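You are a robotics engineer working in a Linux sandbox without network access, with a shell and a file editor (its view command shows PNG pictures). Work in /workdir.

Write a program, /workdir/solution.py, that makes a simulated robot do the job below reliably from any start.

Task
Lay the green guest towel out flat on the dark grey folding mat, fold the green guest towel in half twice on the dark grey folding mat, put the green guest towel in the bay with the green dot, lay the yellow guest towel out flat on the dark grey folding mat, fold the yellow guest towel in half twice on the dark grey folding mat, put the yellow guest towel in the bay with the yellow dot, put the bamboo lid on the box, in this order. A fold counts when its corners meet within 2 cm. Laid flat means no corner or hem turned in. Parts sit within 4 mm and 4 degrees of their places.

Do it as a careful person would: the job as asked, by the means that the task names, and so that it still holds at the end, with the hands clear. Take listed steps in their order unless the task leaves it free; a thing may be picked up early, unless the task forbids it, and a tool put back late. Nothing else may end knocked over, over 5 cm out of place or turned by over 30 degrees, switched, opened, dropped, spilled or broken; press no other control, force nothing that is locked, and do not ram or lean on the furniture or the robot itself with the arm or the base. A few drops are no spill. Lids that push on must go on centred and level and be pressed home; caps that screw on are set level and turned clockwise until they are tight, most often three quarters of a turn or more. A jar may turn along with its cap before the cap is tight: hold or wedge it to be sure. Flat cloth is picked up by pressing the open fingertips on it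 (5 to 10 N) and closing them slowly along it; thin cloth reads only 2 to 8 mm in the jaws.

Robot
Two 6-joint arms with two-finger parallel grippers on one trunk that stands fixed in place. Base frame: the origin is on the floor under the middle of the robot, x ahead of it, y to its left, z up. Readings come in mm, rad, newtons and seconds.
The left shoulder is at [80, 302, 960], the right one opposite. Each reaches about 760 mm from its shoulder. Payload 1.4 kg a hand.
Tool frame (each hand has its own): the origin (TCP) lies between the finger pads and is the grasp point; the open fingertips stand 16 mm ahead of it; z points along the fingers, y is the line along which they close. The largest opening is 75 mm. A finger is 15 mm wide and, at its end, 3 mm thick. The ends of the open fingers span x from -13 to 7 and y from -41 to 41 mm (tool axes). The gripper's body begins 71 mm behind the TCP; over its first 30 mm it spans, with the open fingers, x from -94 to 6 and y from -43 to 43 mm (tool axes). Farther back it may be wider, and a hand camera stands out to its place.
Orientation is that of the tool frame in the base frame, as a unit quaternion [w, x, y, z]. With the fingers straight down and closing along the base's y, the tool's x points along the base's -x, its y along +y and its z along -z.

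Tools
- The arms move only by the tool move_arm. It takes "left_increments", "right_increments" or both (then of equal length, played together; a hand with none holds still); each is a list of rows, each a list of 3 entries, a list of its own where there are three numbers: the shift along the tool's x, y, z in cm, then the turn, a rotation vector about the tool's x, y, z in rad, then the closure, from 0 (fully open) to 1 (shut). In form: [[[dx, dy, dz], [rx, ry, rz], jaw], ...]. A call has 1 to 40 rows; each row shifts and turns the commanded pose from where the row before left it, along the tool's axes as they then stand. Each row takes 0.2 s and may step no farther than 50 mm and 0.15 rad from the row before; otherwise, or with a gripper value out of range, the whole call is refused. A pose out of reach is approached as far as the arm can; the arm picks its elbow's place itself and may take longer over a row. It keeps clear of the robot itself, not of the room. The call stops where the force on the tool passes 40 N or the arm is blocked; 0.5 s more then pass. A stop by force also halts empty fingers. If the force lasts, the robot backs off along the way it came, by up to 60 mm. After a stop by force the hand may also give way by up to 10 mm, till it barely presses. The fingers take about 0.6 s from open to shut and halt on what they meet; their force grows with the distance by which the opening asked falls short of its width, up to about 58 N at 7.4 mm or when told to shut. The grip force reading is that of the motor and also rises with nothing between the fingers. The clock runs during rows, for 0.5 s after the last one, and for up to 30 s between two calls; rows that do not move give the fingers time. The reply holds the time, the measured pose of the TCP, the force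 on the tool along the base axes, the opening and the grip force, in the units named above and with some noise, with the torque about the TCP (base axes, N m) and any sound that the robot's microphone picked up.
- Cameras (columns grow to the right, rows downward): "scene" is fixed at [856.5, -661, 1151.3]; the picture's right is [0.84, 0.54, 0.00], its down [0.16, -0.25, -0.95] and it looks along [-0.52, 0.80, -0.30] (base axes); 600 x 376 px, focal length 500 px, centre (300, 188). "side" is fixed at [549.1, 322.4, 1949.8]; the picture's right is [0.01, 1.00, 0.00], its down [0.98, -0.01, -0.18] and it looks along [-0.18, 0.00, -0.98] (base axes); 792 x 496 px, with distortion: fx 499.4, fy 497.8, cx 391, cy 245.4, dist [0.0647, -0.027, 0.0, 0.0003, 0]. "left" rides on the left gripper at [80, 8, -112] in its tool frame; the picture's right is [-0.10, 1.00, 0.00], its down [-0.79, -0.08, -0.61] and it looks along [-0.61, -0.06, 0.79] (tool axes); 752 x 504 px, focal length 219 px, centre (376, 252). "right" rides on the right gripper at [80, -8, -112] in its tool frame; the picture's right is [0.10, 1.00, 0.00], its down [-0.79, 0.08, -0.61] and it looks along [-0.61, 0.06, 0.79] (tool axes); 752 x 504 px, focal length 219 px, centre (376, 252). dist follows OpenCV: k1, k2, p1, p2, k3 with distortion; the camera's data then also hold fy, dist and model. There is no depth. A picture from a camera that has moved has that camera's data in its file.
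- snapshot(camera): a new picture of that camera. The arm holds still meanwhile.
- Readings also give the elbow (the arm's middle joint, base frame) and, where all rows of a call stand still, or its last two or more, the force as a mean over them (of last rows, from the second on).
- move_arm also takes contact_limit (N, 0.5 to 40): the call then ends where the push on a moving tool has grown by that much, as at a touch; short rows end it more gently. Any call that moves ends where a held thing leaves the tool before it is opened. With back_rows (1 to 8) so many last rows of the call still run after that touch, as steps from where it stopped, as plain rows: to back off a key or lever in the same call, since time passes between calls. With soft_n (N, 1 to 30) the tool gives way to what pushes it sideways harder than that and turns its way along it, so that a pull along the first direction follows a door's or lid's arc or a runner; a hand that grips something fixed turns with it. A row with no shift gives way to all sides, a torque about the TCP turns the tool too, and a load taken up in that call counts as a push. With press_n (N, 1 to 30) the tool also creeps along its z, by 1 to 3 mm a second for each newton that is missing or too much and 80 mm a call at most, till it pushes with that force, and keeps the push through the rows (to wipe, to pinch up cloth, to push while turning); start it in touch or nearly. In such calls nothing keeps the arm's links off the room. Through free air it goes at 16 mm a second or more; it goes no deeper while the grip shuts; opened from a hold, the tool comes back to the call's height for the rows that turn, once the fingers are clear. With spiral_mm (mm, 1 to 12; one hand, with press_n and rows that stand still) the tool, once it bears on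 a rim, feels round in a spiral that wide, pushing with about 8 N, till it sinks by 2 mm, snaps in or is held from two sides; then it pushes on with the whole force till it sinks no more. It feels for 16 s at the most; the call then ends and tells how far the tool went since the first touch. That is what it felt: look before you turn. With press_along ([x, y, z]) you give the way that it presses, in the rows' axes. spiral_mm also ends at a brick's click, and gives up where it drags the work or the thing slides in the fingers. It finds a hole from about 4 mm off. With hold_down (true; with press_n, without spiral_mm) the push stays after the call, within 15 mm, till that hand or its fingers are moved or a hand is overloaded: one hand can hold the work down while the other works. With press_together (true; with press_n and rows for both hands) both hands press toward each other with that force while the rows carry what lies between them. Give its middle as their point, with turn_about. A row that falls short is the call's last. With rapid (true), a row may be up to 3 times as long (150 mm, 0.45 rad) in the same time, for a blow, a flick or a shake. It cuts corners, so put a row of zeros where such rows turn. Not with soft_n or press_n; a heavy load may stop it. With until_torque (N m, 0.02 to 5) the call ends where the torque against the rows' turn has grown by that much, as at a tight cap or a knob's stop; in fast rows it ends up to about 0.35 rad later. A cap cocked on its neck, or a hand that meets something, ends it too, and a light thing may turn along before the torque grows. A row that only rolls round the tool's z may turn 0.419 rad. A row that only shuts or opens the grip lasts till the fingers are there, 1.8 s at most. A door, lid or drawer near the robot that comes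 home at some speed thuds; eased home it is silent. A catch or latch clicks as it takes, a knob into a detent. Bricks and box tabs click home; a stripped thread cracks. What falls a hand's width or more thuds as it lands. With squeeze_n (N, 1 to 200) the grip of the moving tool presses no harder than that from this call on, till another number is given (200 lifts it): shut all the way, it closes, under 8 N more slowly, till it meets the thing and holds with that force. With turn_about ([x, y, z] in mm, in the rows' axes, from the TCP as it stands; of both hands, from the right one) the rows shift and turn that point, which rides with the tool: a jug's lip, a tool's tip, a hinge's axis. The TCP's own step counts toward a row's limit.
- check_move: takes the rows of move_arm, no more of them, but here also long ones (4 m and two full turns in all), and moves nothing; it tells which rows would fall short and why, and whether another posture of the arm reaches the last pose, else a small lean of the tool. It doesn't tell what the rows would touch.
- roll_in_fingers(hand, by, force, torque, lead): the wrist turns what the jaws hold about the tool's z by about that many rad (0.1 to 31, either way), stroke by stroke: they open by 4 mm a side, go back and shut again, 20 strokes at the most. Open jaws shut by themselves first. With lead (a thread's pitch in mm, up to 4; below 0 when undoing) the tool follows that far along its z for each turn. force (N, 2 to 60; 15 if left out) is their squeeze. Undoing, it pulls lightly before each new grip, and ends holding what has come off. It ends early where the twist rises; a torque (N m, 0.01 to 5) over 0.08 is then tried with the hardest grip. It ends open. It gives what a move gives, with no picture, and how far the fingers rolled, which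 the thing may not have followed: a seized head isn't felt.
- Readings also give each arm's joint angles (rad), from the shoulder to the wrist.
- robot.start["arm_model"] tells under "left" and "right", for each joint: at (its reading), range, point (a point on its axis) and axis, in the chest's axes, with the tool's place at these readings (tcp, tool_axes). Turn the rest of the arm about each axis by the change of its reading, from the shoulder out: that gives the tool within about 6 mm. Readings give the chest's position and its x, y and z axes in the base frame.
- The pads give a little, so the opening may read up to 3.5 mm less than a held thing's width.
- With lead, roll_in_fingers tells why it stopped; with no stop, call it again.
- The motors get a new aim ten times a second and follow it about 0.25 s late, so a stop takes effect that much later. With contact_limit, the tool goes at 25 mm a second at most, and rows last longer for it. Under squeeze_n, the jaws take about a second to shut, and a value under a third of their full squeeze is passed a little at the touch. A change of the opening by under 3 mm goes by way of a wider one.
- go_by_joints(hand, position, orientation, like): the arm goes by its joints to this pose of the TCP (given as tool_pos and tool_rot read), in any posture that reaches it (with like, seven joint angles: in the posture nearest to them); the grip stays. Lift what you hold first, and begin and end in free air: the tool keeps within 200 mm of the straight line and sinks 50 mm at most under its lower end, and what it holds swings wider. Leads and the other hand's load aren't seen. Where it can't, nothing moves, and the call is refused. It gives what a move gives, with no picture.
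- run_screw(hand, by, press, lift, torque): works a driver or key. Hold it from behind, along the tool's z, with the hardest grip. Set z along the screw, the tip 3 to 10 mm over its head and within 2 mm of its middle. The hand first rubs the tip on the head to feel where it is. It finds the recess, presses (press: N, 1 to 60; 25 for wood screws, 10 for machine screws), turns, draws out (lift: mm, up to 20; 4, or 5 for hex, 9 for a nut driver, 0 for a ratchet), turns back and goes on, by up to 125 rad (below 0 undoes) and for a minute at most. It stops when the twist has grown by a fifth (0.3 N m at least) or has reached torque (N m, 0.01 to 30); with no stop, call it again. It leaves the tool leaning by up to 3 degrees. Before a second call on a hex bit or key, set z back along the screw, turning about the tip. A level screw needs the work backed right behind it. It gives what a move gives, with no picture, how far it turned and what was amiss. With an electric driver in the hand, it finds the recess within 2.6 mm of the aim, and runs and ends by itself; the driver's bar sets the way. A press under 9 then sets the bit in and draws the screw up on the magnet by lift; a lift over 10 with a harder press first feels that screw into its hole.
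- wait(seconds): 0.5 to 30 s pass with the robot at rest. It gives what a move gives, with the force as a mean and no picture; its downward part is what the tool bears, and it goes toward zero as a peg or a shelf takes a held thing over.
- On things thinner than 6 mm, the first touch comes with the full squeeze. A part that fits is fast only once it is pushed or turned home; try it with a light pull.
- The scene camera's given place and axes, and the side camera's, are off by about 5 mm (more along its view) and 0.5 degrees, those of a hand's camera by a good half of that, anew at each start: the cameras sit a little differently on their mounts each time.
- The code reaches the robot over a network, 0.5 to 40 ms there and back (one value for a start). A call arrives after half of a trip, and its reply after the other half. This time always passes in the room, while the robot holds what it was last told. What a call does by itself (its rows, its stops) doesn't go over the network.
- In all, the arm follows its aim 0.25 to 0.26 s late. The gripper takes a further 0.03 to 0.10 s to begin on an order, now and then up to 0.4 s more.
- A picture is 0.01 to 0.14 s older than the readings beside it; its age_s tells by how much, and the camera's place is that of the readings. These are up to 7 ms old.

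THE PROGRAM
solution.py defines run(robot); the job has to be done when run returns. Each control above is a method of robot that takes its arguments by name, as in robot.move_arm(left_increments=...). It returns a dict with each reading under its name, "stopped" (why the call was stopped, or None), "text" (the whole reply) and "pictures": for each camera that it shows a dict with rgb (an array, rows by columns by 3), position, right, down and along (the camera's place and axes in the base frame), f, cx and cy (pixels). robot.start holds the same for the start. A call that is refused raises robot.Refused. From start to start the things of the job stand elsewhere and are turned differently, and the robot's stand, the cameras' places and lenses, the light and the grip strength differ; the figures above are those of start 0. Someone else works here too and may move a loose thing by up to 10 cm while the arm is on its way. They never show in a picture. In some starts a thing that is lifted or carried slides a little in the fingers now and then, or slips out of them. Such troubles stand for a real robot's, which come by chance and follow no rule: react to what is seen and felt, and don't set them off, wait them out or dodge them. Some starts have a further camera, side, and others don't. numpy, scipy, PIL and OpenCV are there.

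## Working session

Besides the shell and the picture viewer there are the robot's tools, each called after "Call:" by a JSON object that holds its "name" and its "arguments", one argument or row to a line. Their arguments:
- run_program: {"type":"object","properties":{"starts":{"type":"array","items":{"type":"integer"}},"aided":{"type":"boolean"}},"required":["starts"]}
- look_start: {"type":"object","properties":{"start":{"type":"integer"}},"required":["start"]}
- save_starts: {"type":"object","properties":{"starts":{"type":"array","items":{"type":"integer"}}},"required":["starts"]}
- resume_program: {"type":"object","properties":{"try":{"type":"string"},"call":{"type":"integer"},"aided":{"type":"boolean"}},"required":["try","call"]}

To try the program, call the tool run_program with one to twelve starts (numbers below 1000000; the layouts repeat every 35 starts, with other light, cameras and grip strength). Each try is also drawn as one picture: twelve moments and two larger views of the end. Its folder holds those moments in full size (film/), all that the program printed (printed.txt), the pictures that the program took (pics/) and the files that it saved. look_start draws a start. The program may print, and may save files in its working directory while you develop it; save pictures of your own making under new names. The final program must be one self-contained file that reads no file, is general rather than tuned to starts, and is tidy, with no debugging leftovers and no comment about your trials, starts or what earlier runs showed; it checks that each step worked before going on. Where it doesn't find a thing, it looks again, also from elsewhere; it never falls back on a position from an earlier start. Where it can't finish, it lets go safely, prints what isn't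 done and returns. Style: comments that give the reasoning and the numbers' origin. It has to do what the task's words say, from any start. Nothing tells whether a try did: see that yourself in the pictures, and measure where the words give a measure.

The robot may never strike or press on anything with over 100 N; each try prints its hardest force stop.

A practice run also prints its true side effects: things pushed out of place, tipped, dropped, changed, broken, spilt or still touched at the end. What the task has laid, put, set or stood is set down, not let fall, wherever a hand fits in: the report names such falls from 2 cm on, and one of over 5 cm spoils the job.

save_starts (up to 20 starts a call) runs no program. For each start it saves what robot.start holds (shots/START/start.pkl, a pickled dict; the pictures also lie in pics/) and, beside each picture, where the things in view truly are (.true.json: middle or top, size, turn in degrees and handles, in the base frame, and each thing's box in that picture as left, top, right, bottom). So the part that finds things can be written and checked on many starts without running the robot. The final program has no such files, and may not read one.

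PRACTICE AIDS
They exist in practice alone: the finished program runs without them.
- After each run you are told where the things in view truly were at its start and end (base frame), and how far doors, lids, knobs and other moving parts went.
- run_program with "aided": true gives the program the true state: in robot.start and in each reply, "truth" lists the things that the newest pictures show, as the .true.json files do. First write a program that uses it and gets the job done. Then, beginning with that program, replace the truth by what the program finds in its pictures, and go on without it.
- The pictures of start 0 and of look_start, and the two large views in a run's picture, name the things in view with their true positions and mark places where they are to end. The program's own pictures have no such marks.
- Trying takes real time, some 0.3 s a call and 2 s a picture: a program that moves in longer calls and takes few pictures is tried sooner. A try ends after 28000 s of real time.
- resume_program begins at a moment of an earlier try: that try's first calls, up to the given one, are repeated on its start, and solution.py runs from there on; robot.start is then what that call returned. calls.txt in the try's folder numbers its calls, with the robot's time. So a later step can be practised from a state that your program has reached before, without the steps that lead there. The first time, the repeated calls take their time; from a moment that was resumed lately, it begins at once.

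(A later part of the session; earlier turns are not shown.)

```bash
cd /workdir; cat src/a_*.py src/b_*.py src/c_*.py
```

```text
import contextlib
import copy
import itertools

import cv2
import numpy as np
from scipy import ndimage
from scipy.spatial.transform import Rotation

UP = np.array([0.0, 0.0, 1.0])
FINGERS_DOWN = np.diag([-1.0, 1.0, -1.0])
HANDS = ("left", "right")
COLOURS = ("green", "yellow")

TABLE = 740.0                   # height of the work top; the calibration absorbs what it is off by
MAT = (185.0, 255.0)            # half depth and half width of the folding mat
TOWEL = 250.0                   # side of a guest towel
TIP = 18.0                      # the TCP stands this far over a surface that the fingertips touch
OPEN = 75.0                     # largest opening of the jaws
PINCH_PUSH = 7.5                # N, the middle of the 5 to 10 N that picks up cloth
CASE = (173.0, 88.0)            # half length and half width of the box and of its lid
BAY = 85.0                      # from the middle of the box to that of a bay
BOX_FLOOR, BOX_TOP = TABLE + 6, TABLE + 55
BOX_SEEN = TABLE + 35           # the height at which views of the box's walls agree best
WALL = 8.0                      # thickness of the box's walls
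PLUG, PLATE, KNOB = 8.0, 5.0, 22.0      # heights of the lid's parts, from below
SEAT = BOX_TOP - TABLE - PLUG           # how far the lid is over the table when it sits on the box


class Trouble(Exception):
    """A step could not be done; the text says which."""


class Snag(Trouble):
    """A towel clings to a finger of this arm."""

    def __init__(self, arm):
        super().__init__(f"the towel clings to the {arm.name} hand")
        self.arm = arm


def vec(*values):
    return np.array(values, float)


def at(point, z):
    """The point over (or under) this one at height z."""
    return vec(point[0], point[1], z)


def unit(v):
    return v / max(np.linalg.norm(v), 1e-9)


def dist(a, b):
    """Distance in the plane of the table."""
    return float(np.hypot(a[0] - b[0], a[1] - b[1]))


def bearing(v):
    return float(np.arctan2(v[1], v[0]))


def heading(angle):
    return vec(np.cos(angle), np.sin(angle), 0)


def wrap(angle, period=2 * np.pi):
    return (angle + period / 2) % period - period / 2


def rot(rotvec):
    return cv2.Rodrigues(np.asarray(rotvec, float))[0]


def rotvec(matrix):
    return Rotation.from_matrix(matrix).as_rotvec()


def facing(yaw, lean=0.0):
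    """Fingers down and the camera looking along yaw; with lean the fingers point that way as well."""
    return rot(UP * yaw) @ rot([0, -lean, 0]) @ FINGERS_DOWN


def tipped(R, toward, angle):
    """R with the fingers swung from straight down toward a level direction."""
    return rot(np.cross(toward, UP) * angle) @ R


def nudged(p, R, change):
    """The pose after a small shift (change[:3]) and turn (change[3:]), both in base axes."""
    return p + change[:3], rot(change[3:]) @ R


# ---------------------------------------------------------------------------------------------
# Arms
# ---------------------------------------------------------------------------------------------

class Arm:
    """One arm: its reach, what it was last told, and how far its readings are from the truth.

    Link lengths and joint ranges are those of robot.start["arm_model"].
    """

    UPPER, FORE, FORE_RISE, WRIST = 264.0, 252.2, 0.240, 74.0
    WRIST_TO_TCP = vec(44.0, 0, 166.3)
    CAMERA = vec(80.0, 0, -112.0)
    STIFFNESS = vec(80, 80, 80, 10, 10, 10) * 1000.0      # N mm per rad, from pressing on the table
    # Spread of the unknown errors: joint zeros, sag under the arm's weight, the arm's foot (which also
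    # takes up the error of the first estimate of the mat), and the camera's mount.
    SPREAD = np.r_[[0.02, 0.03, 0.03, 0.04, 0.04, 0.04], [0.002, 0.002, 0.01, 0.01],
                   [12, 12, 4, 0.008, 0.008, 0.025], [2.5, 2.5, 2.5, 0.004, 0.004, 0.004]]

    def __init__(self, name, reply):
        self.name = name
        self.side = 1 if name == "left" else -1
        self.foot = vec(60, 300 * self.side, 919)
        self.information = np.diag(self.SPREAD ** -2)
        self.errors = np.zeros(len(self.SPREAD))
        self.read(reply)
        self.jaw = 1 - self.width / OPEN
        self.resync()

    def read(self, reply):
        w, x, y, z = reply[self.name + "_tool_rot"]
        self.reading = vec(*reply[self.name + "_tool_pos"]), Rotation.from_quat([x, y, z, w]).as_matrix()
        self.width, self.squeeze = reply[self.name + "_grip_width"], reply[self.name + "_grip_force"]
        self.force = vec(*reply.get(self.name + "_mean force", reply[self.name + "_wrist_force"]))

    def resync(self):
        """Take the measured pose as the commanded one, as the robot does after a stop."""
        self.command = self.reading
        self.goal = self.pose
        self.push = 0.0
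        self.trim = np.zeros(6)         # added to the commands to make up for the joints' friction

    def chain(self, p, R):
        """Joint points, joint axes, and the room (rad) left to the nearest joint limit; negative if out of reach."""
        wrist = p - R @ self.WRIST_TO_TCP
        out = unit(at(wrist - self.foot, 0))
        across = vec(-out[1], out[0], 0)
        z = R[:, 2]
        pitch = np.arctan2(-z[2], z @ out)
        ahead = out * np.cos(pitch) - UP * np.sin(pitch)
        over = out * np.sin(pitch) + UP * np.cos(pitch)
        shoulder = at(self.foot, 960) + 20 * out
        hinge = wrist - self.WRIST * ahead
        span = hinge - shoulder
        length = np.linalg.norm(span)
        cos_bend = (length ** 2 - self.UPPER ** 2 - self.FORE ** 2) / (2 * self.UPPER * self.FORE)
        bend = np.arccos(np.clip(cos_bend, -1, 1))
        lean = np.arctan2(span @ out, span[2]) - np.arctan2(self.FORE * np.sin(bend),
                                                            self.UPPER + self.FORE * np.cos(bend))
        elbow = shoulder + self.UPPER * (out * np.sin(lean) + UP * np.cos(lean))
        flex = pitch - (lean + bend + self.FORE_RISE - np.pi / 2)
        roll = np.arctan2(R[:, 1] @ over, -R[:, 0] @ over)
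        # The elbow is kept 0.3 rad short of straight, where the arm could no longer follow.
        room = min(bend - 0.3 - 4 * max(cos_bend - 1, 0), 2.8 - bend, 1.536 - abs(flex), 2.059 - abs(roll),
                   2.059 - lean, 1.536 - abs(np.arcsin(np.clip(z @ across, -1, 1))))
        points = np.array([self.foot, shoulder, elbow, hinge, wrist, wrist])
        return points, np.array([UP, across, across, across, over, z]), room

    def jacobian(self, p, R):
        points, axes, _ = self.chain(p, R)
        return np.vstack([np.cross(axes, p - points).T, axes.T]), points, axes

    def error_terms(self, p, R):
        """How each unknown error moves the tool (all but the last six) and its camera (all of them)."""
        J, points, axes = self.jacobian(p, R)
        # Rough link masses (kg): they only give the sag its shape, its size is fitted.
        centres = np.array([points[1:3].mean(0), points[2:4].mean(0), points[3], (points[5] + p) / 2])
        weights = -9.81e-3 * np.outer([1.3, 1.0, 0.85, 0.7], UP)
        load = [np.cross(centres[j - 1:] - points[j], weights[j - 1:]).sum(0) @ axes[j] for j in range(1, 5)]
        foot = np.eye(6)
        foot[:3, 3:] = np.cross(np.eye(3), p - self.foot).T
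        mount = np.kron(np.eye(2), R)
        mount[:3, 3:] = np.cross(R @ self.CAMERA, R.T).T
        return np.hstack([J, J[:, 1:5] * load, foot, mount])

    def tool_error(self, p, R):
        return self.error_terms(p, R)[:, :-6] @ self.errors[:-6]

    @property
    def pose(self):
        """Where the tool truly is."""
        return nudged(*self.reading, self.tool_error(*self.reading))

    @property
    def tip(self):
        """The point between the fingertips."""
        p, R = self.pose
        return p + TIP * R[:, 2]

    def give(self):
        """By how many mm the hand gives way for each newton that pushes it up."""
        return float((self.jacobian(*self.reading)[0][2] ** 2 / self.STIFFNESS).sum())

    def as_read(self, p, R):
        """What the readings say when the tool truly is at this pose."""
        rough = nudged(p, R, -self.tool_error(p, R))
        return nudged(p, R, -self.tool_error(*rough))

    def learn(self, terms, change, information):
        """Kalman update with one measured error of the camera's pose."""
        weight = np.linalg.inv(np.linalg.inv(information) + np.diag(vec(0.6, 0.6, 0.6, 0.002, 0.002, 0.002) ** 2))
        self.information = self.information + terms.T @ weight @ terms
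        self.errors = self.errors + np.linalg.solve(self.information,
                                                    terms.T @ weight @ (change - terms @ self.errors))

    def outward(self, p):
        return bearing(p[:2] - self.foot[:2])

    def leaned(self, p, R, room=0.1):
        """R, leaned outward (or a little inward) no more than it takes to reach p."""
        error = self.tool_error(p, R)
        for angle in sorted(np.arange(-16, 57) * 0.025, key=abs):
            leaning = tipped(R, heading(self.outward(p)), angle)
            if self.chain(*nudged(p, leaning, -error))[2] >= room:
                return leaning
        raise Trouble(f"the {self.name} hand cannot reach {np.round(p)}")

    def nearer(self, p, lean):
        """p, drawn toward the shoulder until the hand reaches it with no more than this lean."""
        R = facing(self.outward(p), lean)
        while self.chain(p, R)[2] < 0.15 and dist(p, self.foot) > 300:
            p = p - 10 * heading(self.outward(p))
        return p

    def downward(self, p, yaw=None, lean=0.0):
        """facing(yaw, lean), by default away from the shoulder, and leaned further if p is out of reach."""
        return self.leaned(p, facing(self.outward(p) if yaw is None else yaw, lean))

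    def command_for(self, p, R, push):
        """The command that brings the tool to this pose and has it bear down there with push (N)."""
        p, R = nudged(*self.as_read(p, R), self.trim)
        if push:
            J = self.jacobian(p, R)[0]
            p, R = nudged(p, R, J @ (-push * J[2] / self.STIFFNESS))
        return p, R


# ---------------------------------------------------------------------------------------------
# Pictures
# ---------------------------------------------------------------------------------------------

class View:
    """A picture and the camera that took it. log holds the logarithm of the colours: ratios of
    colours, which shading leaves alone, are differences there. Pixels hidden by the hand are NaN."""

    def __init__(self, picture):
        self.p = vec(*picture["position"])
        self.R = Rotation.from_matrix(np.array([picture["right"], picture["down"], picture["along"]]).T).as_matrix()
        self.focal = vec(picture["f"], picture.get("fy", picture["f"]))
        self.centre = vec(picture["cx"], picture["cy"]) - 0.5
        self.distortion = picture.get("dist")
        self.log = np.log(np.asarray(picture["rgb"], np.float32)[..., :3] + 4)

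    def pixels(self, points):
        c = (points - self.p) @ self.R
        u = c[..., :2] / np.maximum(c[..., 2:], 1e-3)
        if self.distortion is not None:
            k1, k2, _, _, k3 = self.distortion        # the tangential terms stay below a tenth of a pixel
            r = np.minimum((u * u).sum(-1, keepdims=True), 1.5)
            u = u * (1 + r * (k1 + r * (k2 + r * k3)))
        return np.clip(u * self.focal + self.centre, -9000, 9000)

    def sample(self, pixels):
        """Log colours at an (n, m, 2) array of pixels."""
        pixels = pixels.astype(np.float32)
        return cv2.remap(self.log, pixels[..., 0], pixels[..., 1], cv2.INTER_LINEAR, borderValue=(np.nan,) * 3)

    def moved(self, change, pivot):
        """The same picture with the camera shifted, and turned about pivot."""
        other = copy.copy(self)
        turn = rot(change[3:])
        other.p, other.R = pivot + turn @ (self.p - pivot) + change[:3], turn @ self.R
        return other

    def hide(self, hulls):
        """Blank the convex bodies with these corner points."""
        mask = np.zeros(self.log.shape[:2], np.uint8)
        for points in hulls:
            points = points[(points - self.p) @ self.R[:, 2] > 5]
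            if len(points) > 2:
                cv2.fillConvexPoly(mask, cv2.convexHull(self.pixels(points).astype(np.int32)), 1)
        self.log[cv2.dilate(mask, np.ones((9, 9), np.uint8)) > 0] = np.nan

    def without(self, blocks):
        other = copy.copy(self)
        other.log = self.log.copy()
        other.hide([block.corners() for block in blocks])
        return other


def hand_hulls(p, R, width):
    """Corner points of the two wedge-shaped fingers and of the gripper's body."""
    wedge = vec((7, -1, 18), (-13, -1, 18), (7, 5, 18), (-13, 5, 18), (8, -1, -71), (8, 26, -60),
                (8, 26, -75), (-94, 26, -60), (-94, -1, -60)) + (0, width / 2, 0)
    body = vec(*[(x, y, z) for x in (8, -94) for y in (-46, 46) for z in (-62, -135)])
    return [points @ R.T + p for points in (wedge, wedge * (1, -1, 1), body)]


def ramp(values, low, high):
    """0 up to low, 1 from high on; low may be the greater."""
    return np.clip((values - low) / (high - low), 0, 1)


def tints(colours):
    """Lightness, and how much greener and bluer than red. Against the mat, the table is (0.5, 0.13, 0.16),
    the green towel (0, 0.22, 0), the yellow one (0.25, -0.17, -0.77) and bamboo (0.4, -0.23, -0.7)."""
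    return colours.mean(-1), colours[..., 1] - colours[..., 0], colours[..., 2] - colours[..., 0]


def bamboo(colours):
    """1 for bamboo (and the yellow towel), 0 for grey, blue, green and red."""
    return ramp(colours[..., 1] - colours[..., 2], 0.03, 0.45) * ramp(tints(colours)[1], 0.2, 0.05)


def green(colours):
    _, greener, bluer = tints(colours)
    return ramp(np.minimum(greener + 0.09, greener - bluer), 0.02, 0.21)       # sheen takes 0.1 off the green


class Outline:
    """Straight edges of a known thing, sampled every 10 mm, each with the kind of edge it is."""

    def __init__(self, lines):
        samples = []
        for a, b, kind in lines:
            a, b = vec(*a), vec(*b)
            count = max(1, int(np.linalg.norm(b - a) / 10))
            samples += [(a + (b - a) * (k + 0.5) / count, unit(b - a), kind) for k in range(count)]
        self.points, self.along, self.kinds = (np.array(column) for column in zip(*samples))

    def placed(self, p, R):
        other = copy.copy(self)
        other.points, other.along = self.points @ R.T + p, self.along @ R.T
        return other


def rectangle(half_x, half_y, z, kind):
    """Anticlockwise, so that the outside lies to the right of each edge."""
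    corners = [(-half_x, -half_y, z), (half_x, -half_y, z), (half_x, half_y, z), (-half_x, half_y, z)]
    return [(corners[k - 1], corners[k], kind) for k in range(4)]


MAT_EDGE, MAT_LINE, BAMBOO_EDGE = range(3)
MAT_OUTLINE = Outline(rectangle(*MAT, 0, MAT_EDGE)
                      + [((t * MAT[0], 15 - MAT[1], 0), (t * MAT[0], MAT[1] - 15, 0), MAT_LINE) for t in (-.5, 0, .5)]
< truncated lines 350-390 >
...                for d in np.diag([0.1] * 3 + [1e-3] * 3)], 1)
    return edge_strength(profiles, outline.kinds[seen]), slopes, outline.kinds[seen]


def align(view, outline, pivot, expected, covariance):
    """The change of the camera's pose that lays the outline onto its edges in the picture.

    Random changes drawn from the prior are scored first, in ever narrower windows, then a robust least
    squares fit finishes. Returns the change, its information matrix and the number of samples that fit.
    """
    prior, root = np.linalg.inv(covariance), np.linalg.cholesky(covariance)
    draws = np.random.default_rng(0).normal(size=(3000, 6)) @ root.T
    draws[0] = 0
    change = expected.copy()
    for reach, share, blur in ((60, 1.0, 4), (30, 0.45, 2), (14, 0.2, 1)):
        found = edge_search(view.moved(change, pivot), outline, pivot + change[:3], reach)
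        if found is None:
            return expected, prior, 0
        strength, slopes, kinds = found
        strength = np.minimum(strength, 1) * np.where(kinds == MAT_LINE, 0.4, 1)[:, None]
        strength = ndimage.gaussian_filter1d(ndimage.maximum_filter1d(strength, 2 * blur + 1, axis=1), blur / 1.5, axis=1)
        places = np.clip(np.rint(share * draws @ slopes.T + reach).astype(int), 0, 2 * reach)
        off = change + share * draws - expected
        scores = strength[np.arange(len(strength)), places].sum(1) - 0.5 * ((off @ prior) * off).sum(1)
        change = change + share * draws[scores.argmax()]
    for reach in (7, 4, 3, 3):
        found = edge_search(view.moved(change, pivot), outline, pivot + change[:3], reach)
        if found is None:
            return expected, prior, 0
        strength, slopes, _ = found
        k = strength[:, 1:-1].argmax(1) + 1
        before, peak, after = (strength[np.arange(len(k)), k + j] for j in (-1, 0, 1))
        offsets = k - reach + np.clip((before - after) / np.minimum(2 * (before + after - 2 * peak), -1e-6), -0.5, 0.5)
        trust = np.minimum(peak, 1) * (peak > 0.35) * (peak >= np.maximum(before, after))
        step = np.zeros(6)
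        for _ in range(8):
            misses = offsets - slopes @ step
            weights = trust / (1 + (5 * misses / reach) ** 2) / 0.7 ** 2        # an edge is good to 0.7 px
            information = slopes.T @ (slopes * weights[:, None])
            step = np.linalg.solve(information + prior, slopes.T @ (weights * offsets) - prior @ (change - expected))
        change = np.r_[change[:3] + step[:3], rotvec(rot(step[3:]) @ rot(change[3:]))]
    return change, information + 1e-3 * prior, int(((trust > 0) & (np.abs(misses) < 1)).sum())


def placed_view(arm, view, mat):
    """The arm's view with its camera placed truly; what it shows of the mat also refines the arm's errors."""
    pivot = arm.reading[0]
    terms = arm.error_terms(*arm.reading)
    change = terms @ arm.errors
    covariance = terms @ np.linalg.inv(arm.information) @ terms.T + np.diag(vec(1.5, 1.5, 1.5, .005, .005, .005) ** 2)
    fitted, information, view.fits = align(view, MAT_OUTLINE.placed(mat.p, mat.R), pivot, change, covariance)
    if view.fits >= 40:
        change = fitted
        arm.learn(terms, fitted, information)
    return view.moved(change, pivot)


# ---------------------------------------------------------------------------------------------
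# Clearance
# ---------------------------------------------------------------------------------------------

BEAM_FRONT, BEAM_TOP = 170.0, 866.0       # the robot's own beam with its margin, as check_move reports it


class Block:
    """An upright block on the table: middle, turn, half sizes, and the height of its top."""

    def __init__(self, middle, yaw, half, top):
        self.p, self.yaw, self.R, self.half, self.top = at(middle, TABLE), yaw, rot(UP * yaw), vec(*half), top

    def local(self, points):
        return (points - self.p) @ self.R

    def point(self, x, y, z=0.0):
        return self.p + self.R @ vec(x, y, z)

    def covers(self, points, margin=0.0):
        return (np.abs(self.local(points)[..., :2]) <= self.half + margin).all(-1)

    def corners(self):
        return np.array([self.point(*(self.half * (x, y)), z) for x in (-1, 1) for y in (-1, 1) for z in (0, self.top - TABLE)])

    def gap(self, points):
        """Distance from the nearest of the points; negative inside."""
        over = np.c_[np.abs(self.local(points)[:, :2]) - self.half, points[:, 2] - self.top]
        return float((np.linalg.norm(np.maximum(over, 0), axis=1) + np.minimum(over.max(1), 0)).min())


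def hand_points(p, R, width):
    """Points on the outside of the fingers, the gripper's body and the camera."""
    t = np.linspace(0, 1, 7)[:, None]
    wedge = np.vstack([(1 - t) * (x0, 3, 16) + t * (x1, 24, -60) for x0, x1 in ((7, 7), (-3, -44), (-13, -94))])
    wedge[:, 1] += width / 2
    camera = Arm.CAMERA + vec((20, 0, 0), (0, 25, 0), (0, -25, 0), (-35, 0, 0))
    return np.vstack([wedge, wedge * (1, -1, 1), camera]) @ R.T + p


def camera_height(p, R):
    """Over the table; the camera's housing reaches some 20 mm round its middle."""
    return (p + R @ Arm.CAMERA)[2] - 20 - TABLE


def arm_balls(arm, p, R):
    """The hand, wrist and forearm as a row of balls: their middles and radii."""
    elbow, hinge, wrist = arm.chain(p, R)[0][2:5]
    hand = vec((-3, 0, 0), (-20, 0, -35), (-15, 20, -75), (-15, -20, -75), (-68, 20, -75), (-68, -20, -75),
               (-44, 0, -125), (30, 0, -112), Arm.CAMERA) @ R.T + p
    forearm = [hinge + (elbow - hinge) * t for t in (0, 0.3, 0.6)]
    return np.vstack([hand, wrist, forearm]), vec(25, 38, 44, 44, 44, 44, 38, 15, 29, 48, 50, 42, 42)


def arms_gap(first, second):
    """Free distance between two sets of balls."""
    return float((np.linalg.norm(first[0][:, None] - second[0], axis=2) - first[1][:, None] - second[1]).min())


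def clears_beam(p, R, width):
    points = hand_points(p, R, width)
    return not ((points[:, 0] < BEAM_FRONT) & (points[:, 2] < BEAM_TOP)).any()


def touching(spot, R, height=0.0):
    """The TCP's place when the fingertips are this high over a spot of the table."""
    return at(spot, TABLE + height) - R[:, 2] * TIP


def can_stand(arm, p, R, blocks, width, push=0.0):
    """Whether the hand reaches this pose and the one 25 mm over it, clear of the beam and the blocks."""
    error = arm.tool_error(p, R)
    return (all(arm.chain(*nudged(p + UP * rise, R, -error))[2] > 0.1 for rise in (0, 25))
            and all(block.gap(hand_points(p, R, width)) > 4 for block in blocks)
            and clears_beam(*arm.command_for(p, R, push), width))


def level_lean(arm, spot, yaw, blocks, width, lean=0.0, height=0.0):
    """The lean, as near to the given one as can be, with which both fingertips stand on a spot; else None.

    The hand leans about its closing line only, which keeps the tips level. Past 0.75 rad the camera would
    come down on the table.
    """
    leans = sorted(np.arange(-0.45, 0.76, 0.075), key=lambda angle: abs(angle - lean))
    for angle in leans:
        R = facing(yaw, angle)
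        p = touching(spot, R, height)
        if arm.chain(p, R)[2] > 0 and can_stand(arm, p, R, blocks, width, PINCH_PUSH):
            return angle
    return None


# ---------------------------------------------------------------------------------------------
# Moving
# ---------------------------------------------------------------------------------------------

class Way:
    """A waypoint. What is left out stays as it was; width is the opening in mm, push in N."""

    def __init__(self, p=None, R=None, width=None, push=None):
        self.p, self.R, self.width, self.push = p, R, width, push

    def after(self, last):
        return Way(*(old if new is None else new for new, old in zip(vars(self).values(), vars(last).values())))

    def toward(self, end, t):
        return Way(self.p + (end.p - self.p) * t, self.R @ rot(rotvec(self.R.T @ end.R) * t),
                   self.width + (end.width - self.width) * t, self.push + (end.push - self.push) * t)


def commands_along(arm, path):
    """The commands that take an arm along a path of true poses, the first of which is its present one."""
    return [Way(*arm.command, path[0].width, 0)] + [Way(*arm.command_for(way.p, way.R, way.push), way.width, 0)
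                                                    for way in path[1:]]


def row(here, there):
    """The row of move_arm that leads from one command to the next."""
    return [(here.R.T @ (there.p - here.p) / 10).tolist(), rotvec(here.R.T @ there.R).tolist(),
            float(np.clip(1 - there.width / OPEN, 0, 1))]


class Body:
    """Moves both arms along waypoints given as true poses, and takes their pictures."""

    blocks = ()

    def __init__(self, robot):
        self.robot = robot
        self.reply = robot.start
        self.left, self.right = self.arms = [Arm(name, robot.start) for name in HANDS]

    def other(self, arm):
        return self.right if arm is self.left else self.left

    def plan(self, ways, step=45.0, rows=1):
        """One pose per row for each arm; each leg takes at least so many rows (0.2 s each) of at most step mm."""
        ways = {arm: way if isinstance(way, list) else [way] for arm, way in ways.items()}
        paths = {arm: [Way(*arm.goal, OPEN * (1 - arm.jaw), arm.push)] for arm in ways}
        for leg in range(max(map(len, ways.values()))):
            ends = {arm: (way[leg] if leg < len(way) else Way()).after(paths[arm][-1]) for arm, way in ways.items()}
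            count = int(np.ceil(max(max(rows, np.linalg.norm(end.p - paths[arm][-1].p) / step,
                                        np.linalg.norm(rotvec(paths[arm][-1].R.T @ end.R)) / max(0.135, step / 333))
                                    for arm, end in ends.items())))
            for arm, end in ends.items():
                paths[arm] += [paths[arm][-1].toward(end, (k + 1) / count) for k in range(count)]
        for arm, path in paths.items():
            for way in path[1:]:
                way.R = arm.leaned(way.p, way.R, room=0.05)
            gaps = [min([camera_height(way.p, way.R)] + [block.gap(hand_points(way.p, way.R, way.width))
                                                         for block in self.blocks]) for way in path]
            if min(gaps[1:]) < min(0, gaps[0] - 1):
                raise Trouble(f"the {arm.name} hand would hit something")
        gaps = [arms_gap(*(arm_balls(arm, paths[arm][k].p, paths[arm][k].R) if arm in paths else arm_balls(arm, *arm.goal)
                           for arm in self.arms)) for k in range(len(next(iter(paths.values()))))]
        if min(gaps[1:]) < min(-4, gaps[0] - 3):
            raise Trouble("the arms would meet")
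        return paths

    def allows(self, ways):
        """Whether these waypoints keep clear of the things on the table and, as the robot says, of the robot."""
        try:
            self.plan(ways)
            rows = {}
            for arm, path in self.plan(ways, step=150).items():
                path = commands_along(arm, path)
                rows[arm.name + "_increments"] = [row(a, b) for a, b in zip(path, path[1:])]
            return "would fall short" not in self.robot.check_move(**rows)["text"]
        except (Trouble, self.robot.Refused):
            return False

    def move(self, ways, step=45.0, rows=1, rest=0, **options):
        """ways: {arm: Way or list of Ways}, played together; rest rows follow for the arms to come to a stand."""
        paths = self.plan(ways, step, rows)
        for arm, path in paths.items():
            if np.linalg.norm(path[-1].p - path[0].p) > 100:
                arm.trim = np.zeros(6)
        self.play({arm: commands_along(arm, path) for arm, path in paths.items()}, rest, options)
        for arm, path in paths.items():
            arm.goal, arm.push = (path[-1].p, path[-1].R), path[-1].push

    def settle(self, arms, tolerance=1.5):
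        """Friction leaves a hand up to a centimetre off its goal: add what is missing to the command."""
        for _ in range(5):
            misses = {arm: np.r_[arm.goal[0] - arm.pose[0], rotvec(arm.goal[1] @ arm.pose[1].T)] for arm in arms}
            misses = {arm: miss for arm, miss in misses.items()
                      if np.linalg.norm(miss[:3]) > tolerance or np.linalg.norm(miss[3:]) > 0.015 * tolerance}
            if not misses:
                return
            for arm, miss in misses.items():
                arm.trim = np.clip(arm.trim + miss, *np.outer((-1, 1), (30, 30, 30, 0.1, 0.1, 0.1)))
            self.move({arm: Way() for arm in misses})

    def play(self, commands, rest, options):
        """Send commanded poses as rows, split where they exceed a row's 50 mm or 0.15 rad."""
        rows = {arm: [] for arm in commands}
        for k in range(1, len(next(iter(commands.values())))):
            legs = {arm: path[k - 1:k + 1] for arm, path in commands.items()}
            parts = int(np.ceil(max(max(np.linalg.norm(b.p - a.p) / 49.5, np.linalg.norm(rotvec(a.R.T @ b.R)) / 0.148, 1)
                                    for a, b in legs.values())))
            for arm, (a, b) in legs.items():
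                rows[arm] += [row(a.toward(b, part / parts), a.toward(b, (part + 1) / parts)) for part in range(parts)]
        for arm in rows:
            rows[arm] += [[[0, 0, 0], [0, 0, 0], rows[arm][-1][2]]] * rest
        for first in range(0, len(next(iter(rows.values()))), 40):
            self.call("move_arm", **{arm.name + "_increments": r[first:first + 40] for arm, r in rows.items()}, **options)
            for arm in rows:
                arm.jaw = rows[arm][first:first + 40][-1][2]
            why = self.reply["stopped"] or ("as far as the arm can" in self.reply["text"] and "out of reach")
            if why:
                self.call("move_arm", **{arm.name + "_increments": [[[0, 0, 0], [0, 0, 0], arm.jaw]] * 2 for arm in rows})
                for arm in rows:
                    arm.resync()
                raise Trouble(f"a move ended early: {why}")
        for arm, path in commands.items():
            arm.command = path[-1].p, path[-1].R

    def call(self, control, **arguments):
        try:
            self.reply = getattr(self.robot, control)(**arguments)
        except self.robot.Refused as refusal:
            raise Trouble(f"refused: {refusal}") from None
        for arm in self.arms:
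            arm.read(self.reply)

    def hand_view(self, arm, picture=None):
        """A picture of the arm's camera, with its own hand and the other arm blanked."""
        view = View(picture or self.robot.snapshot(camera=arm.name)["pictures"][arm.name])
        other = self.other(arm)
        corners = np.vstack([np.eye(3), -np.eye(3)]) * 1.4
        view.hide(hand_hulls(*arm.reading, arm.width) + hand_hulls(*other.reading, other.width)
                  + [middle + radius * corners for middle, radius in zip(*arm_balls(other, *other.reading))])
        return view
```

```bash
cd /workdir; sed -n 105,155p src/b_cam.py; cat src/d_*.py src/e_*.py
```

```text
    return [(corners[k - 1], corners[k], kind) for k in range(4)]


MAT_EDGE, MAT_LINE, BAMBOO_EDGE = range(3)
MAT_OUTLINE = Outline(rectangle(*MAT, 0, MAT_EDGE)
                      + [((t * MAT[0], 15 - MAT[1], 0), (t * MAT[0], MAT[1] - 15, 0), MAT_LINE) for t in (-.5, 0, .5)]
                      + [((15 - MAT[0], t * MAT[1], 0), (MAT[0] - 15, t * MAT[1], 0), MAT_LINE) for t in (-.5, 0, .5)])


def edge_strength(profiles, kinds):
    """How much each place along each profile (inside to outside) looks like its kind of edge; 1 is a clear one."""
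    def shifted(k):
        return profiles[:, 4 + k:profiles.shape[1] - 4 + k]

    def light(k):
        return shifted(k).mean(2)

    inside, outside = (shifted(-2) + shifted(-3)) / 2, (shifted(2) + shifted(3)) / 2
    change = outside - inside
    bluer, greener = change[..., 2] - change[..., 0], change[..., 1] - change[..., 0]
    grey = (np.abs(inside[..., 2] - inside[..., 0] - 0.05) < 0.25) & \
           (np.abs(inside[..., 1] - (inside[..., 0] + inside[..., 2]) / 2) < 0.12)
    # The table is lighter than the mat and some 0.15 bluer; the printed lines are a tenth lighter.
    border = (light(1) - light(-1)) / 0.2 * grey * np.clip((bluer - 0.02) / 0.06, 0, 1) * \
             (bluer < 0.45) * (greener > 0.02) * (greener < 0.35)
    line = (light(0) - np.maximum(inside.mean(2), outside.mean(2))) / 0.06 * grey * (np.abs(change).max(2) < 0.1)
    rim = (bamboo(shifted(-1)) - bamboo(shifted(1))) * 1.5 * (bamboo(inside) > 0.6) * (bamboo(outside) < 0.4)
    return np.maximum(np.nan_to_num(np.choose(kinds[:, None], [border, line, rim])), 0)


def edge_search(view, outline, pivot, reach):
    """Edge strengths up to reach pixels to either side of each sample, and how a change of the camera moves it."""
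    u = view.pixels(outline.points)
    rows, columns = view.log.shape[:2]
    seen = ((outline.points - view.p) @ view.R[:, 2] > 40) & (u > -reach).all(1) & (u < (columns + reach, rows + reach)).all(1)
    if seen.sum() < 5:
        return None
    points, along, u = outline.points[seen], outline.along[seen], u[seen]
    tangent = view.pixels(points + 5 * along) - view.pixels(points - 5 * along)
    normal = tangent[:, ::-1] * (-1, 1) / np.maximum(np.linalg.norm(tangent, axis=1), 1e-6)[:, None]
    normal[((view.pixels(points + np.cross(along, UP)) - u) * normal).sum(1) < 0] *= -1
    across = np.arange(-reach - 4, reach + 5)
    grid = (u[:, None, None] + normal[:, None, None] * across[:, None, None]
            + tangent[:, None, None] * np.linspace(-0.5, 0.5, 7)[:, None])
    profiles = view.sample(grid.reshape(len(u), -1, 2)).reshape(len(u), len(across), 7, 3).mean(2)
    slopes = np.stack([((view.moved(d, pivot).pixels(points) - u) * normal).sum(1) / d.sum()
                       for d in np.diag([0.1] * 3 + [1e-3] * 3)], 1)
    return edge_strength(profiles, outline.kinds[seen]), slopes, outline.kinds[seen]


def align(view, outline, pivot, expected, covariance):


# ---------------------------------------------------------------------------------------------
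# Finding things
# ---------------------------------------------------------------------------------------------

class Map:
    """A square-celled grid on a level plane; rows run along the block's x, columns along its y."""

    def __init__(self, block, cell):
        self.block, self.cell = block, cell
        x, y = (np.arange(-half, half + cell / 2, cell) for half in block.half)
        self.points = at(block.p, block.top) + x[:, None, None] * block.R[:, 0] + y[:, None] * block.R[:, 1]

    def colours(self, view):
        return view.sample(view.pixels(self.points))

    def place(self, cells):
        """Base-frame points of (row, column) pairs."""
        return self.points[0, 0] + self.cell * np.asarray(cells, float) @ self.block.R[:, :2].T

    def cells(self, points):
        return (points - self.points[0, 0]) @ self.block.R[:, :2] / self.cell

    def read(self, image, points):
        return ndimage.map_coordinates(image, np.moveaxis(self.cells(points), -1, 0), order=1, mode="nearest")


def best_rectangle(grid, inside, around, half, yaws, band=25.0):
    """The rectangle that gathers the most of inside within it and of around in a band round it."""
    reach = int((np.hypot(*half) + band) / grid.cell) + 1
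    cells = np.mgrid[-reach:reach + 1, -reach:reach + 1].transpose(1, 2, 0) * grid.cell
    best = -np.inf, None, None
    for yaw in yaws:
        beyond = (np.abs(cells @ (grid.block.R.T @ rot(UP * yaw))[:2, :2]) - half).max(2)
        within = ramp(beyond, grid.cell / 2, -grid.cell / 2)
        score = sum(cv2.filter2D(np.float32(image), -1, np.float32(weights), borderType=cv2.BORDER_CONSTANT)
                    for image, weights in ((inside, within), (around, ramp(beyond - band, grid.cell / 2, -grid.cell / 2) - within))) / within.sum()
        if score.max() > best[0]:
            best = float(score.max()), grid.points.reshape(-1, 3)[score.argmax()], yaw
    return best


def shifted(image, offset):
    """The image as seen from offset (rows, columns) further on."""
    return cv2.warpAffine(image, vec((1, 0, -offset[1]), (0, 1, -offset[0])), image.shape[1::-1], borderValue=(np.nan,) * 3)


def find_mat(views):
    """The mat's rough pose, and the share of its border that supports it.

    A hand camera's place is not yet known to better than 25 mm on the table, so each edge may be that far off.
    """
    grid = Map(Block(vec(450, 50), 0, (450, 700), TABLE), 4.0)
    count = 24
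    evidence = np.zeros((count,) + grid.points.shape[:2], np.float32)
    for view in views:
        colours = cv2.GaussianBlur(grid.colours(view), (3, 3), 0.6)
        for k in range(count):
            step = heading(2 * np.pi * k / count)[:2]
            inside = shifted(colours, -2 * step)
            light, greener, bluer = tints(shifted(colours, 2 * step) - inside)
            edge = ramp(light, 0.1, 0.25) * ramp(greener, 0.03, 0.08) * ramp(bluer, 0.04, 0.1) * (bluer < 0.3)
            edge = np.nan_to_num(edge * (np.abs(tints(inside)[2] - 0.05) < 0.2) * (np.abs(tints(inside)[1] - 0.03) < 0.13))
            straight = np.nan_to_num(np.mean([shifted(edge, step[::-1] * (t, -t)) for t in range(-6, 7, 2)], 0)) ** 2
            evidence[k] += cv2.GaussianBlur(cv2.dilate(straight, np.ones((5, 5))), (0, 0), 3) / len(views)
    evidence = np.sqrt(evidence)
    best = 0, None
    for yaw in np.radians(np.arange(-75, 76, 1.5)):
        outline = Outline(rectangle(*MAT, 0, MAT_EDGE)).placed(np.zeros(3), rot(UP * yaw))
        score = np.mean([np.nan_to_num(shifted(evidence[round(bearing(np.cross(along, UP)) * count / (2 * np.pi)) % count],
                                               np.rint(point[:2] / grid.cell)))
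                         for point, along in zip(outline.points[1::3], outline.along[1::3])], 0)
        if score.max() > best[0]:
            best = float(score.max()), Block(grid.points.reshape(-1, 3)[score.argmax()], yaw, MAT, TABLE)
    return best[::-1]


def find_case(views, area, top, without=(), flat=False):
    """The rough pose of a bamboo rectangle of the box's size, and its score (1 at best).

    The walls of the box seem to lean differently in each view, so only what all views take for bamboo counts;
    for the flat lid it is what most of them do.
    """
    grid = Map(Block(area.p, area.yaw, area.half, top), 4.0)
    colours = [cv2.GaussianBlur(grid.colours(view), (3, 3), 0.6) for view in views]
    wood = np.ma.masked_invalid([np.maximum(bamboo(c), 0.6 * green(c)) for c in colours])
    wood = (np.ma.median(wood, 0) if flat else wood.min(0)).filled(np.nan)
    inside, around = np.nan_to_num(2 * wood - 1), np.nan_to_num(0.5 - wood)
    for block in without:
        inside[block.covers(grid.points, -20)] = -1
    score, middle, yaw = best_rectangle(grid, inside, around, CASE, area.yaw + np.radians(np.arange(-90, 90, 3)))
    return Block(middle, yaw, CASE, top), score


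def refine_case(views, case, foot, spread=10.0):
    """Fit the outline of the box or the lid to its edges. Returns it with its uncertainty in mm.

    A side that faces the camera ends at its foot, one that faces away at its top.
    """
    covariance = np.diag(vec(spread, spread, 0.01, 1e-4, 1e-4, spread / 200) ** 2)
    for view in views:
        eye = case.local(view.p)
        lines = []
        for a, b, kind in rectangle(*case.half, 0, BAMBOO_EDGE):
            faces = np.cross(np.subtract(b, a), UP) @ (eye - a) > 0
            lines.append((at(a, (foot if faces else case.top) - TABLE), at(b, (foot if faces else case.top) - TABLE), kind))
        change, information, fits = align(view, Outline(lines).placed(case.p, case.R), case.p, np.zeros(6), covariance)
        if fits >= 12:
            case = Block(case.p - change[:3], case.yaw - change[5], case.half, case.top)
            # Views differ by about a millimetre, however many edges they show.
            blur = np.diag(vec(1, 1, 1, 0.004, 0.004, 0.004) ** 2)
            covariance = np.linalg.inv(np.linalg.inv(covariance) + np.linalg.inv(np.linalg.inv(information) + blur))
    return case, float(np.sqrt(np.linalg.eigvalsh(covariance[:2, :2]).max()))


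def green_dots(views, case):
    """How much of a green dot shows in the middle of either half of a case, from -x to +x."""
    dots = []
    for x in (-BAY, BAY):
        grid = Map(Block(case.point(x, 0), case.yaw, (45, 45), BOX_FLOOR), 3.0)
        dots.append(max(np.nansum(green(grid.colours(view))) * 9 / (np.pi * 25 ** 2) for view in views))
    return dots


# ---------------------------------------------------------------------------------------------
# The towel's outline
# ---------------------------------------------------------------------------------------------

SPACING = 2.0       # mm between the points of an outline


def line_through(points):
    """A point and the direction of the best line, pointing from the first point to the last, and the scatter."""
    middle = points.mean(0)
    _, spread, axes = np.linalg.svd(points - middle, full_matrices=False)
    return middle, axes[0] * np.sign(axes[0] @ (points[-1] - points[0])), spread[1] / np.sqrt(len(points))


def crossing(first, second):
    (p, d), (q, e) = first[:2], second[:2]
    return p + d * np.cross(q - p, e)[2] / np.cross(d, e)[2]


class Corner:
    """A point of the outline that juts out: one of the towel's own corners, or just the end of a fold."""

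    def __init__(self, shape, index, reach):
        self.index = index
        sides = [line_through(shape.at(index + way * np.arange(3, max(7, min(20, room - 2)))))
                 for way, room in zip((-1, 1), reach)]
        self.angle = float(np.arccos(np.clip(sides[0][1] @ sides[1][1], -1, 1)))
        self.inward = unit(sides[0][1] + sides[1][1])
        self.tip = crossing(*sides) if 0.3 < self.angle < 2.8 else shape.at(index)
        self.blunt = float(np.linalg.norm(shape.at(index + np.arange(-5, 6)) - self.tip, axis=1).min())
        if self.blunt > 8:
            self.tip = shape.at(index)
        self.wavy = max(side[2] for side in sides)
        fan = np.array([self.tip + rot(UP * turn * self.angle) @ self.inward * radius
                        for radius in (14, 20, 26, 32, 38, 44) for turn in (-0.25, -0.12, 0, 0.12, 0.25)])
        self.shading = float(np.std(shape.grid.read(shape.light, fan)))
        self.hidden = bool(shape.grid.read(shape.near_unseen, self.tip[None])[0] > 0.5)
        self.odds = (np.exp(-((self.angle - 1.53) / 0.45) ** 2 - (self.blunt / 6) ** 2 - (self.wavy / 1.5) ** 2
                            - (self.shading / 0.15) ** 2) * (0.2 if self.hidden else 1))


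class Shape:
    """A towel as seen from above: its outline, anticlockwise, and the corners of that."""

    def __init__(self, grid, cover, light):
        self.grid, self.light = grid, light
        self.near_unseen = np.float32(ndimage.binary_dilation(np.isnan(cover), iterations=int(10 / grid.cell)))
        cover = cv2.GaussianBlur(np.nan_to_num(cover), (0, 0), 1.2 / grid.cell)
        labels, count = ndimage.label(ndimage.binary_opening(cover > 0.5, iterations=2))
        sizes = np.bincount(labels.ravel())[1:] * grid.cell ** 2
        if not count or sizes.max() < 5000:
            raise Trouble("the towel is not in sight")
        self.mask = ndimage.binary_fill_holes(ndimage.binary_dilation(labels == sizes.argmax() + 1, iterations=3)
                                              & (cover > 0.5))
        self.area = self.mask.sum() * grid.cell ** 2
        self.middle = at(grid.place(ndimage.center_of_mass(self.mask)), TABLE)
        contours = cv2.findContours(np.uint8(self.mask), cv2.RETR_EXTERNAL, cv2.CHAIN_APPROX_NONE)[0]
        points = grid.place(max(contours, key=len)[:, 0, ::-1])
        points[:, 2] = TABLE
        points = ndimage.gaussian_filter1d(points, 1.5 / grid.cell, axis=0, mode="wrap")
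        if np.cross(points - self.middle, np.roll(points, -1, 0) - self.middle)[:, 2].sum() < 0:
            points = points[::-1]
        way = np.r_[0, np.cumsum(np.linalg.norm(np.roll(points, -1, 0) - points, axis=1))]
        self.outline = np.array([np.interp(np.arange(0, way[-1], SPACING), way[:-1], column, period=way[-1])
                                 for column in points.T]).T
        self.whole = grid.read(self.near_unseen, self.outline).mean() < 0.02
        self.turn = self.turning(8)
        peaks = np.flatnonzero((np.abs(self.turn) > 0.55)
                               & (np.abs(self.turn) == ndimage.maximum_filter1d(np.abs(self.turn), 13, mode="wrap")))
        gaps = (np.roll(peaks, -1) - peaks - 1) % len(self.outline) + 1
        self.corners = [Corner(self, peak, (gaps[k - 1], gaps[k])) for k, peak in enumerate(peaks) if self.turn[peak] > 0]

    def at(self, index):
        return self.outline[index % len(self.outline)]

    def turning(self, reach):
        before = self.outline - np.roll(self.outline, reach, 0)
        after = np.roll(self.outline, -reach, 0) - self.outline
        return np.arctan2(np.cross(before, after)[:, 2], (before * after).sum(1))

    def square(self):
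        """The four corners, anticlockwise, if the towel lies open with none turned in; else None."""
        corners = sorted(sorted(self.corners, key=lambda corner: -corner.odds)[:4], key=lambda corner: corner.index)
        if len(corners) < 4 or not self.whole or any(abs(c.angle - np.pi / 2) > 0.5 or c.blunt > 7 for c in corners):
            return None
        tips = np.array([corner.tip for corner in corners])
        sides = np.linalg.norm(tips - np.roll(tips, 1, 0), axis=1)
        spanned = np.cross(tips[2] - tips[0], tips[3] - tips[1])[2] / 2
        return tips if sides.min() > 0.75 * TOWEL and sides.max() < 1.08 * TOWEL and abs(self.area / spanned - 1) < 0.08 else None

    def side(self, yaw):
        """The points, in order, of the side that faces about yaw."""
        out = heading(yaw)
        normals = np.cross(np.roll(self.outline, -4, 0) - np.roll(self.outline, 4, 0), UP)
        points = self.outline[(normals @ out > 0.85 * np.linalg.norm(normals, axis=1))
                              & (self.outline @ out > (self.outline @ out).max() - 40)]
        if len(points) < 20:
            raise Trouble("the towel has no four straight sides")
        return points[np.argsort(points @ np.cross(UP, out))][4:-4]

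    def rectangle(self, yaw):
        """The outline as a block whose x points to the side that faces about yaw, and its share of the block's area."""
        for _ in range(2):
            yaw = bearing(line_through(self.side(yaw))[1]) - np.pi / 2
        front, left, back, right = (np.median(self.side(out) @ heading(out)) for out in yaw + np.arange(4) * np.pi / 2)
        block = Block(rot(UP * yaw) @ vec(front - back, left - right, 0) / 2, yaw, ((front + back) / 2, (left + right) / 2), TABLE)
        return block, self.area / (4 * block.half.prod())

    def hem(self, corner, way):
        """How many points the outline runs on from a corner (way: +1 or -1) without a kink."""
        count = 12
        while count * SPACING < TOWEL and abs(self.turn[(corner.index + way * count) % len(self.turn)]) < 0.5:
            count += 1
        return count


def cloth(colours, colour):
    """1 for the towel of that colour (for yellow, bamboo too), 0 for the mat and the table."""
    return green(colours) if colour == "green" else ramp(colours[..., 1] - colours[..., 2], 0.1, 0.6)


def at_fingertip(arm, view, colour, blocks):
    """Whether the towel's colour fills the place just ahead of either fingertip."""
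    view = view.without(blocks if colour == "yellow" else [])
    p, R = arm.pose
    patch = vec(*[(0, arm.width / 2 - inward, ahead) for inward in (0, 4, 8) for ahead in (30, 40, 50)])
    shares = np.nan_to_num(cloth(view.sample(view.pixels(np.array([patch, patch * (1, -1, 1)]) @ R.T + p)), colour))
    return bool(shares.mean(1).max() > 0.6)


def towel_shape(views, colour, area, blocks, height=5.0):
    """The outline of the towel of that colour within an area of the table. What lies higher seems to shift from
    view to view, so only what all views take for towel counts."""
    grid = Map(Block(area.p, area.yaw, area.half, TABLE + height), 1.25)
    covers, lights = [], []
    for view in views:
        colours = grid.colours(view.without(blocks))
        light, greener, bluer = tints(colours)
        grey = (np.abs(greener - 0.03) < 0.1) & (np.abs(bluer - 0.05) < 0.15) & (light < np.nanmedian(light) + 0.1)
        if grey.sum() > 2000:
            colours = colours - np.median(colours[grey], 0)       # the mat sets the white balance
        covers.append(cloth(colours, colour))
        lights.append(colours.mean(2))
    seen = np.maximum(np.isfinite(lights).sum(0), 1)
    return Shape(grid, np.fmin.reduce(covers), np.nansum(lights, 0) / seen)
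```

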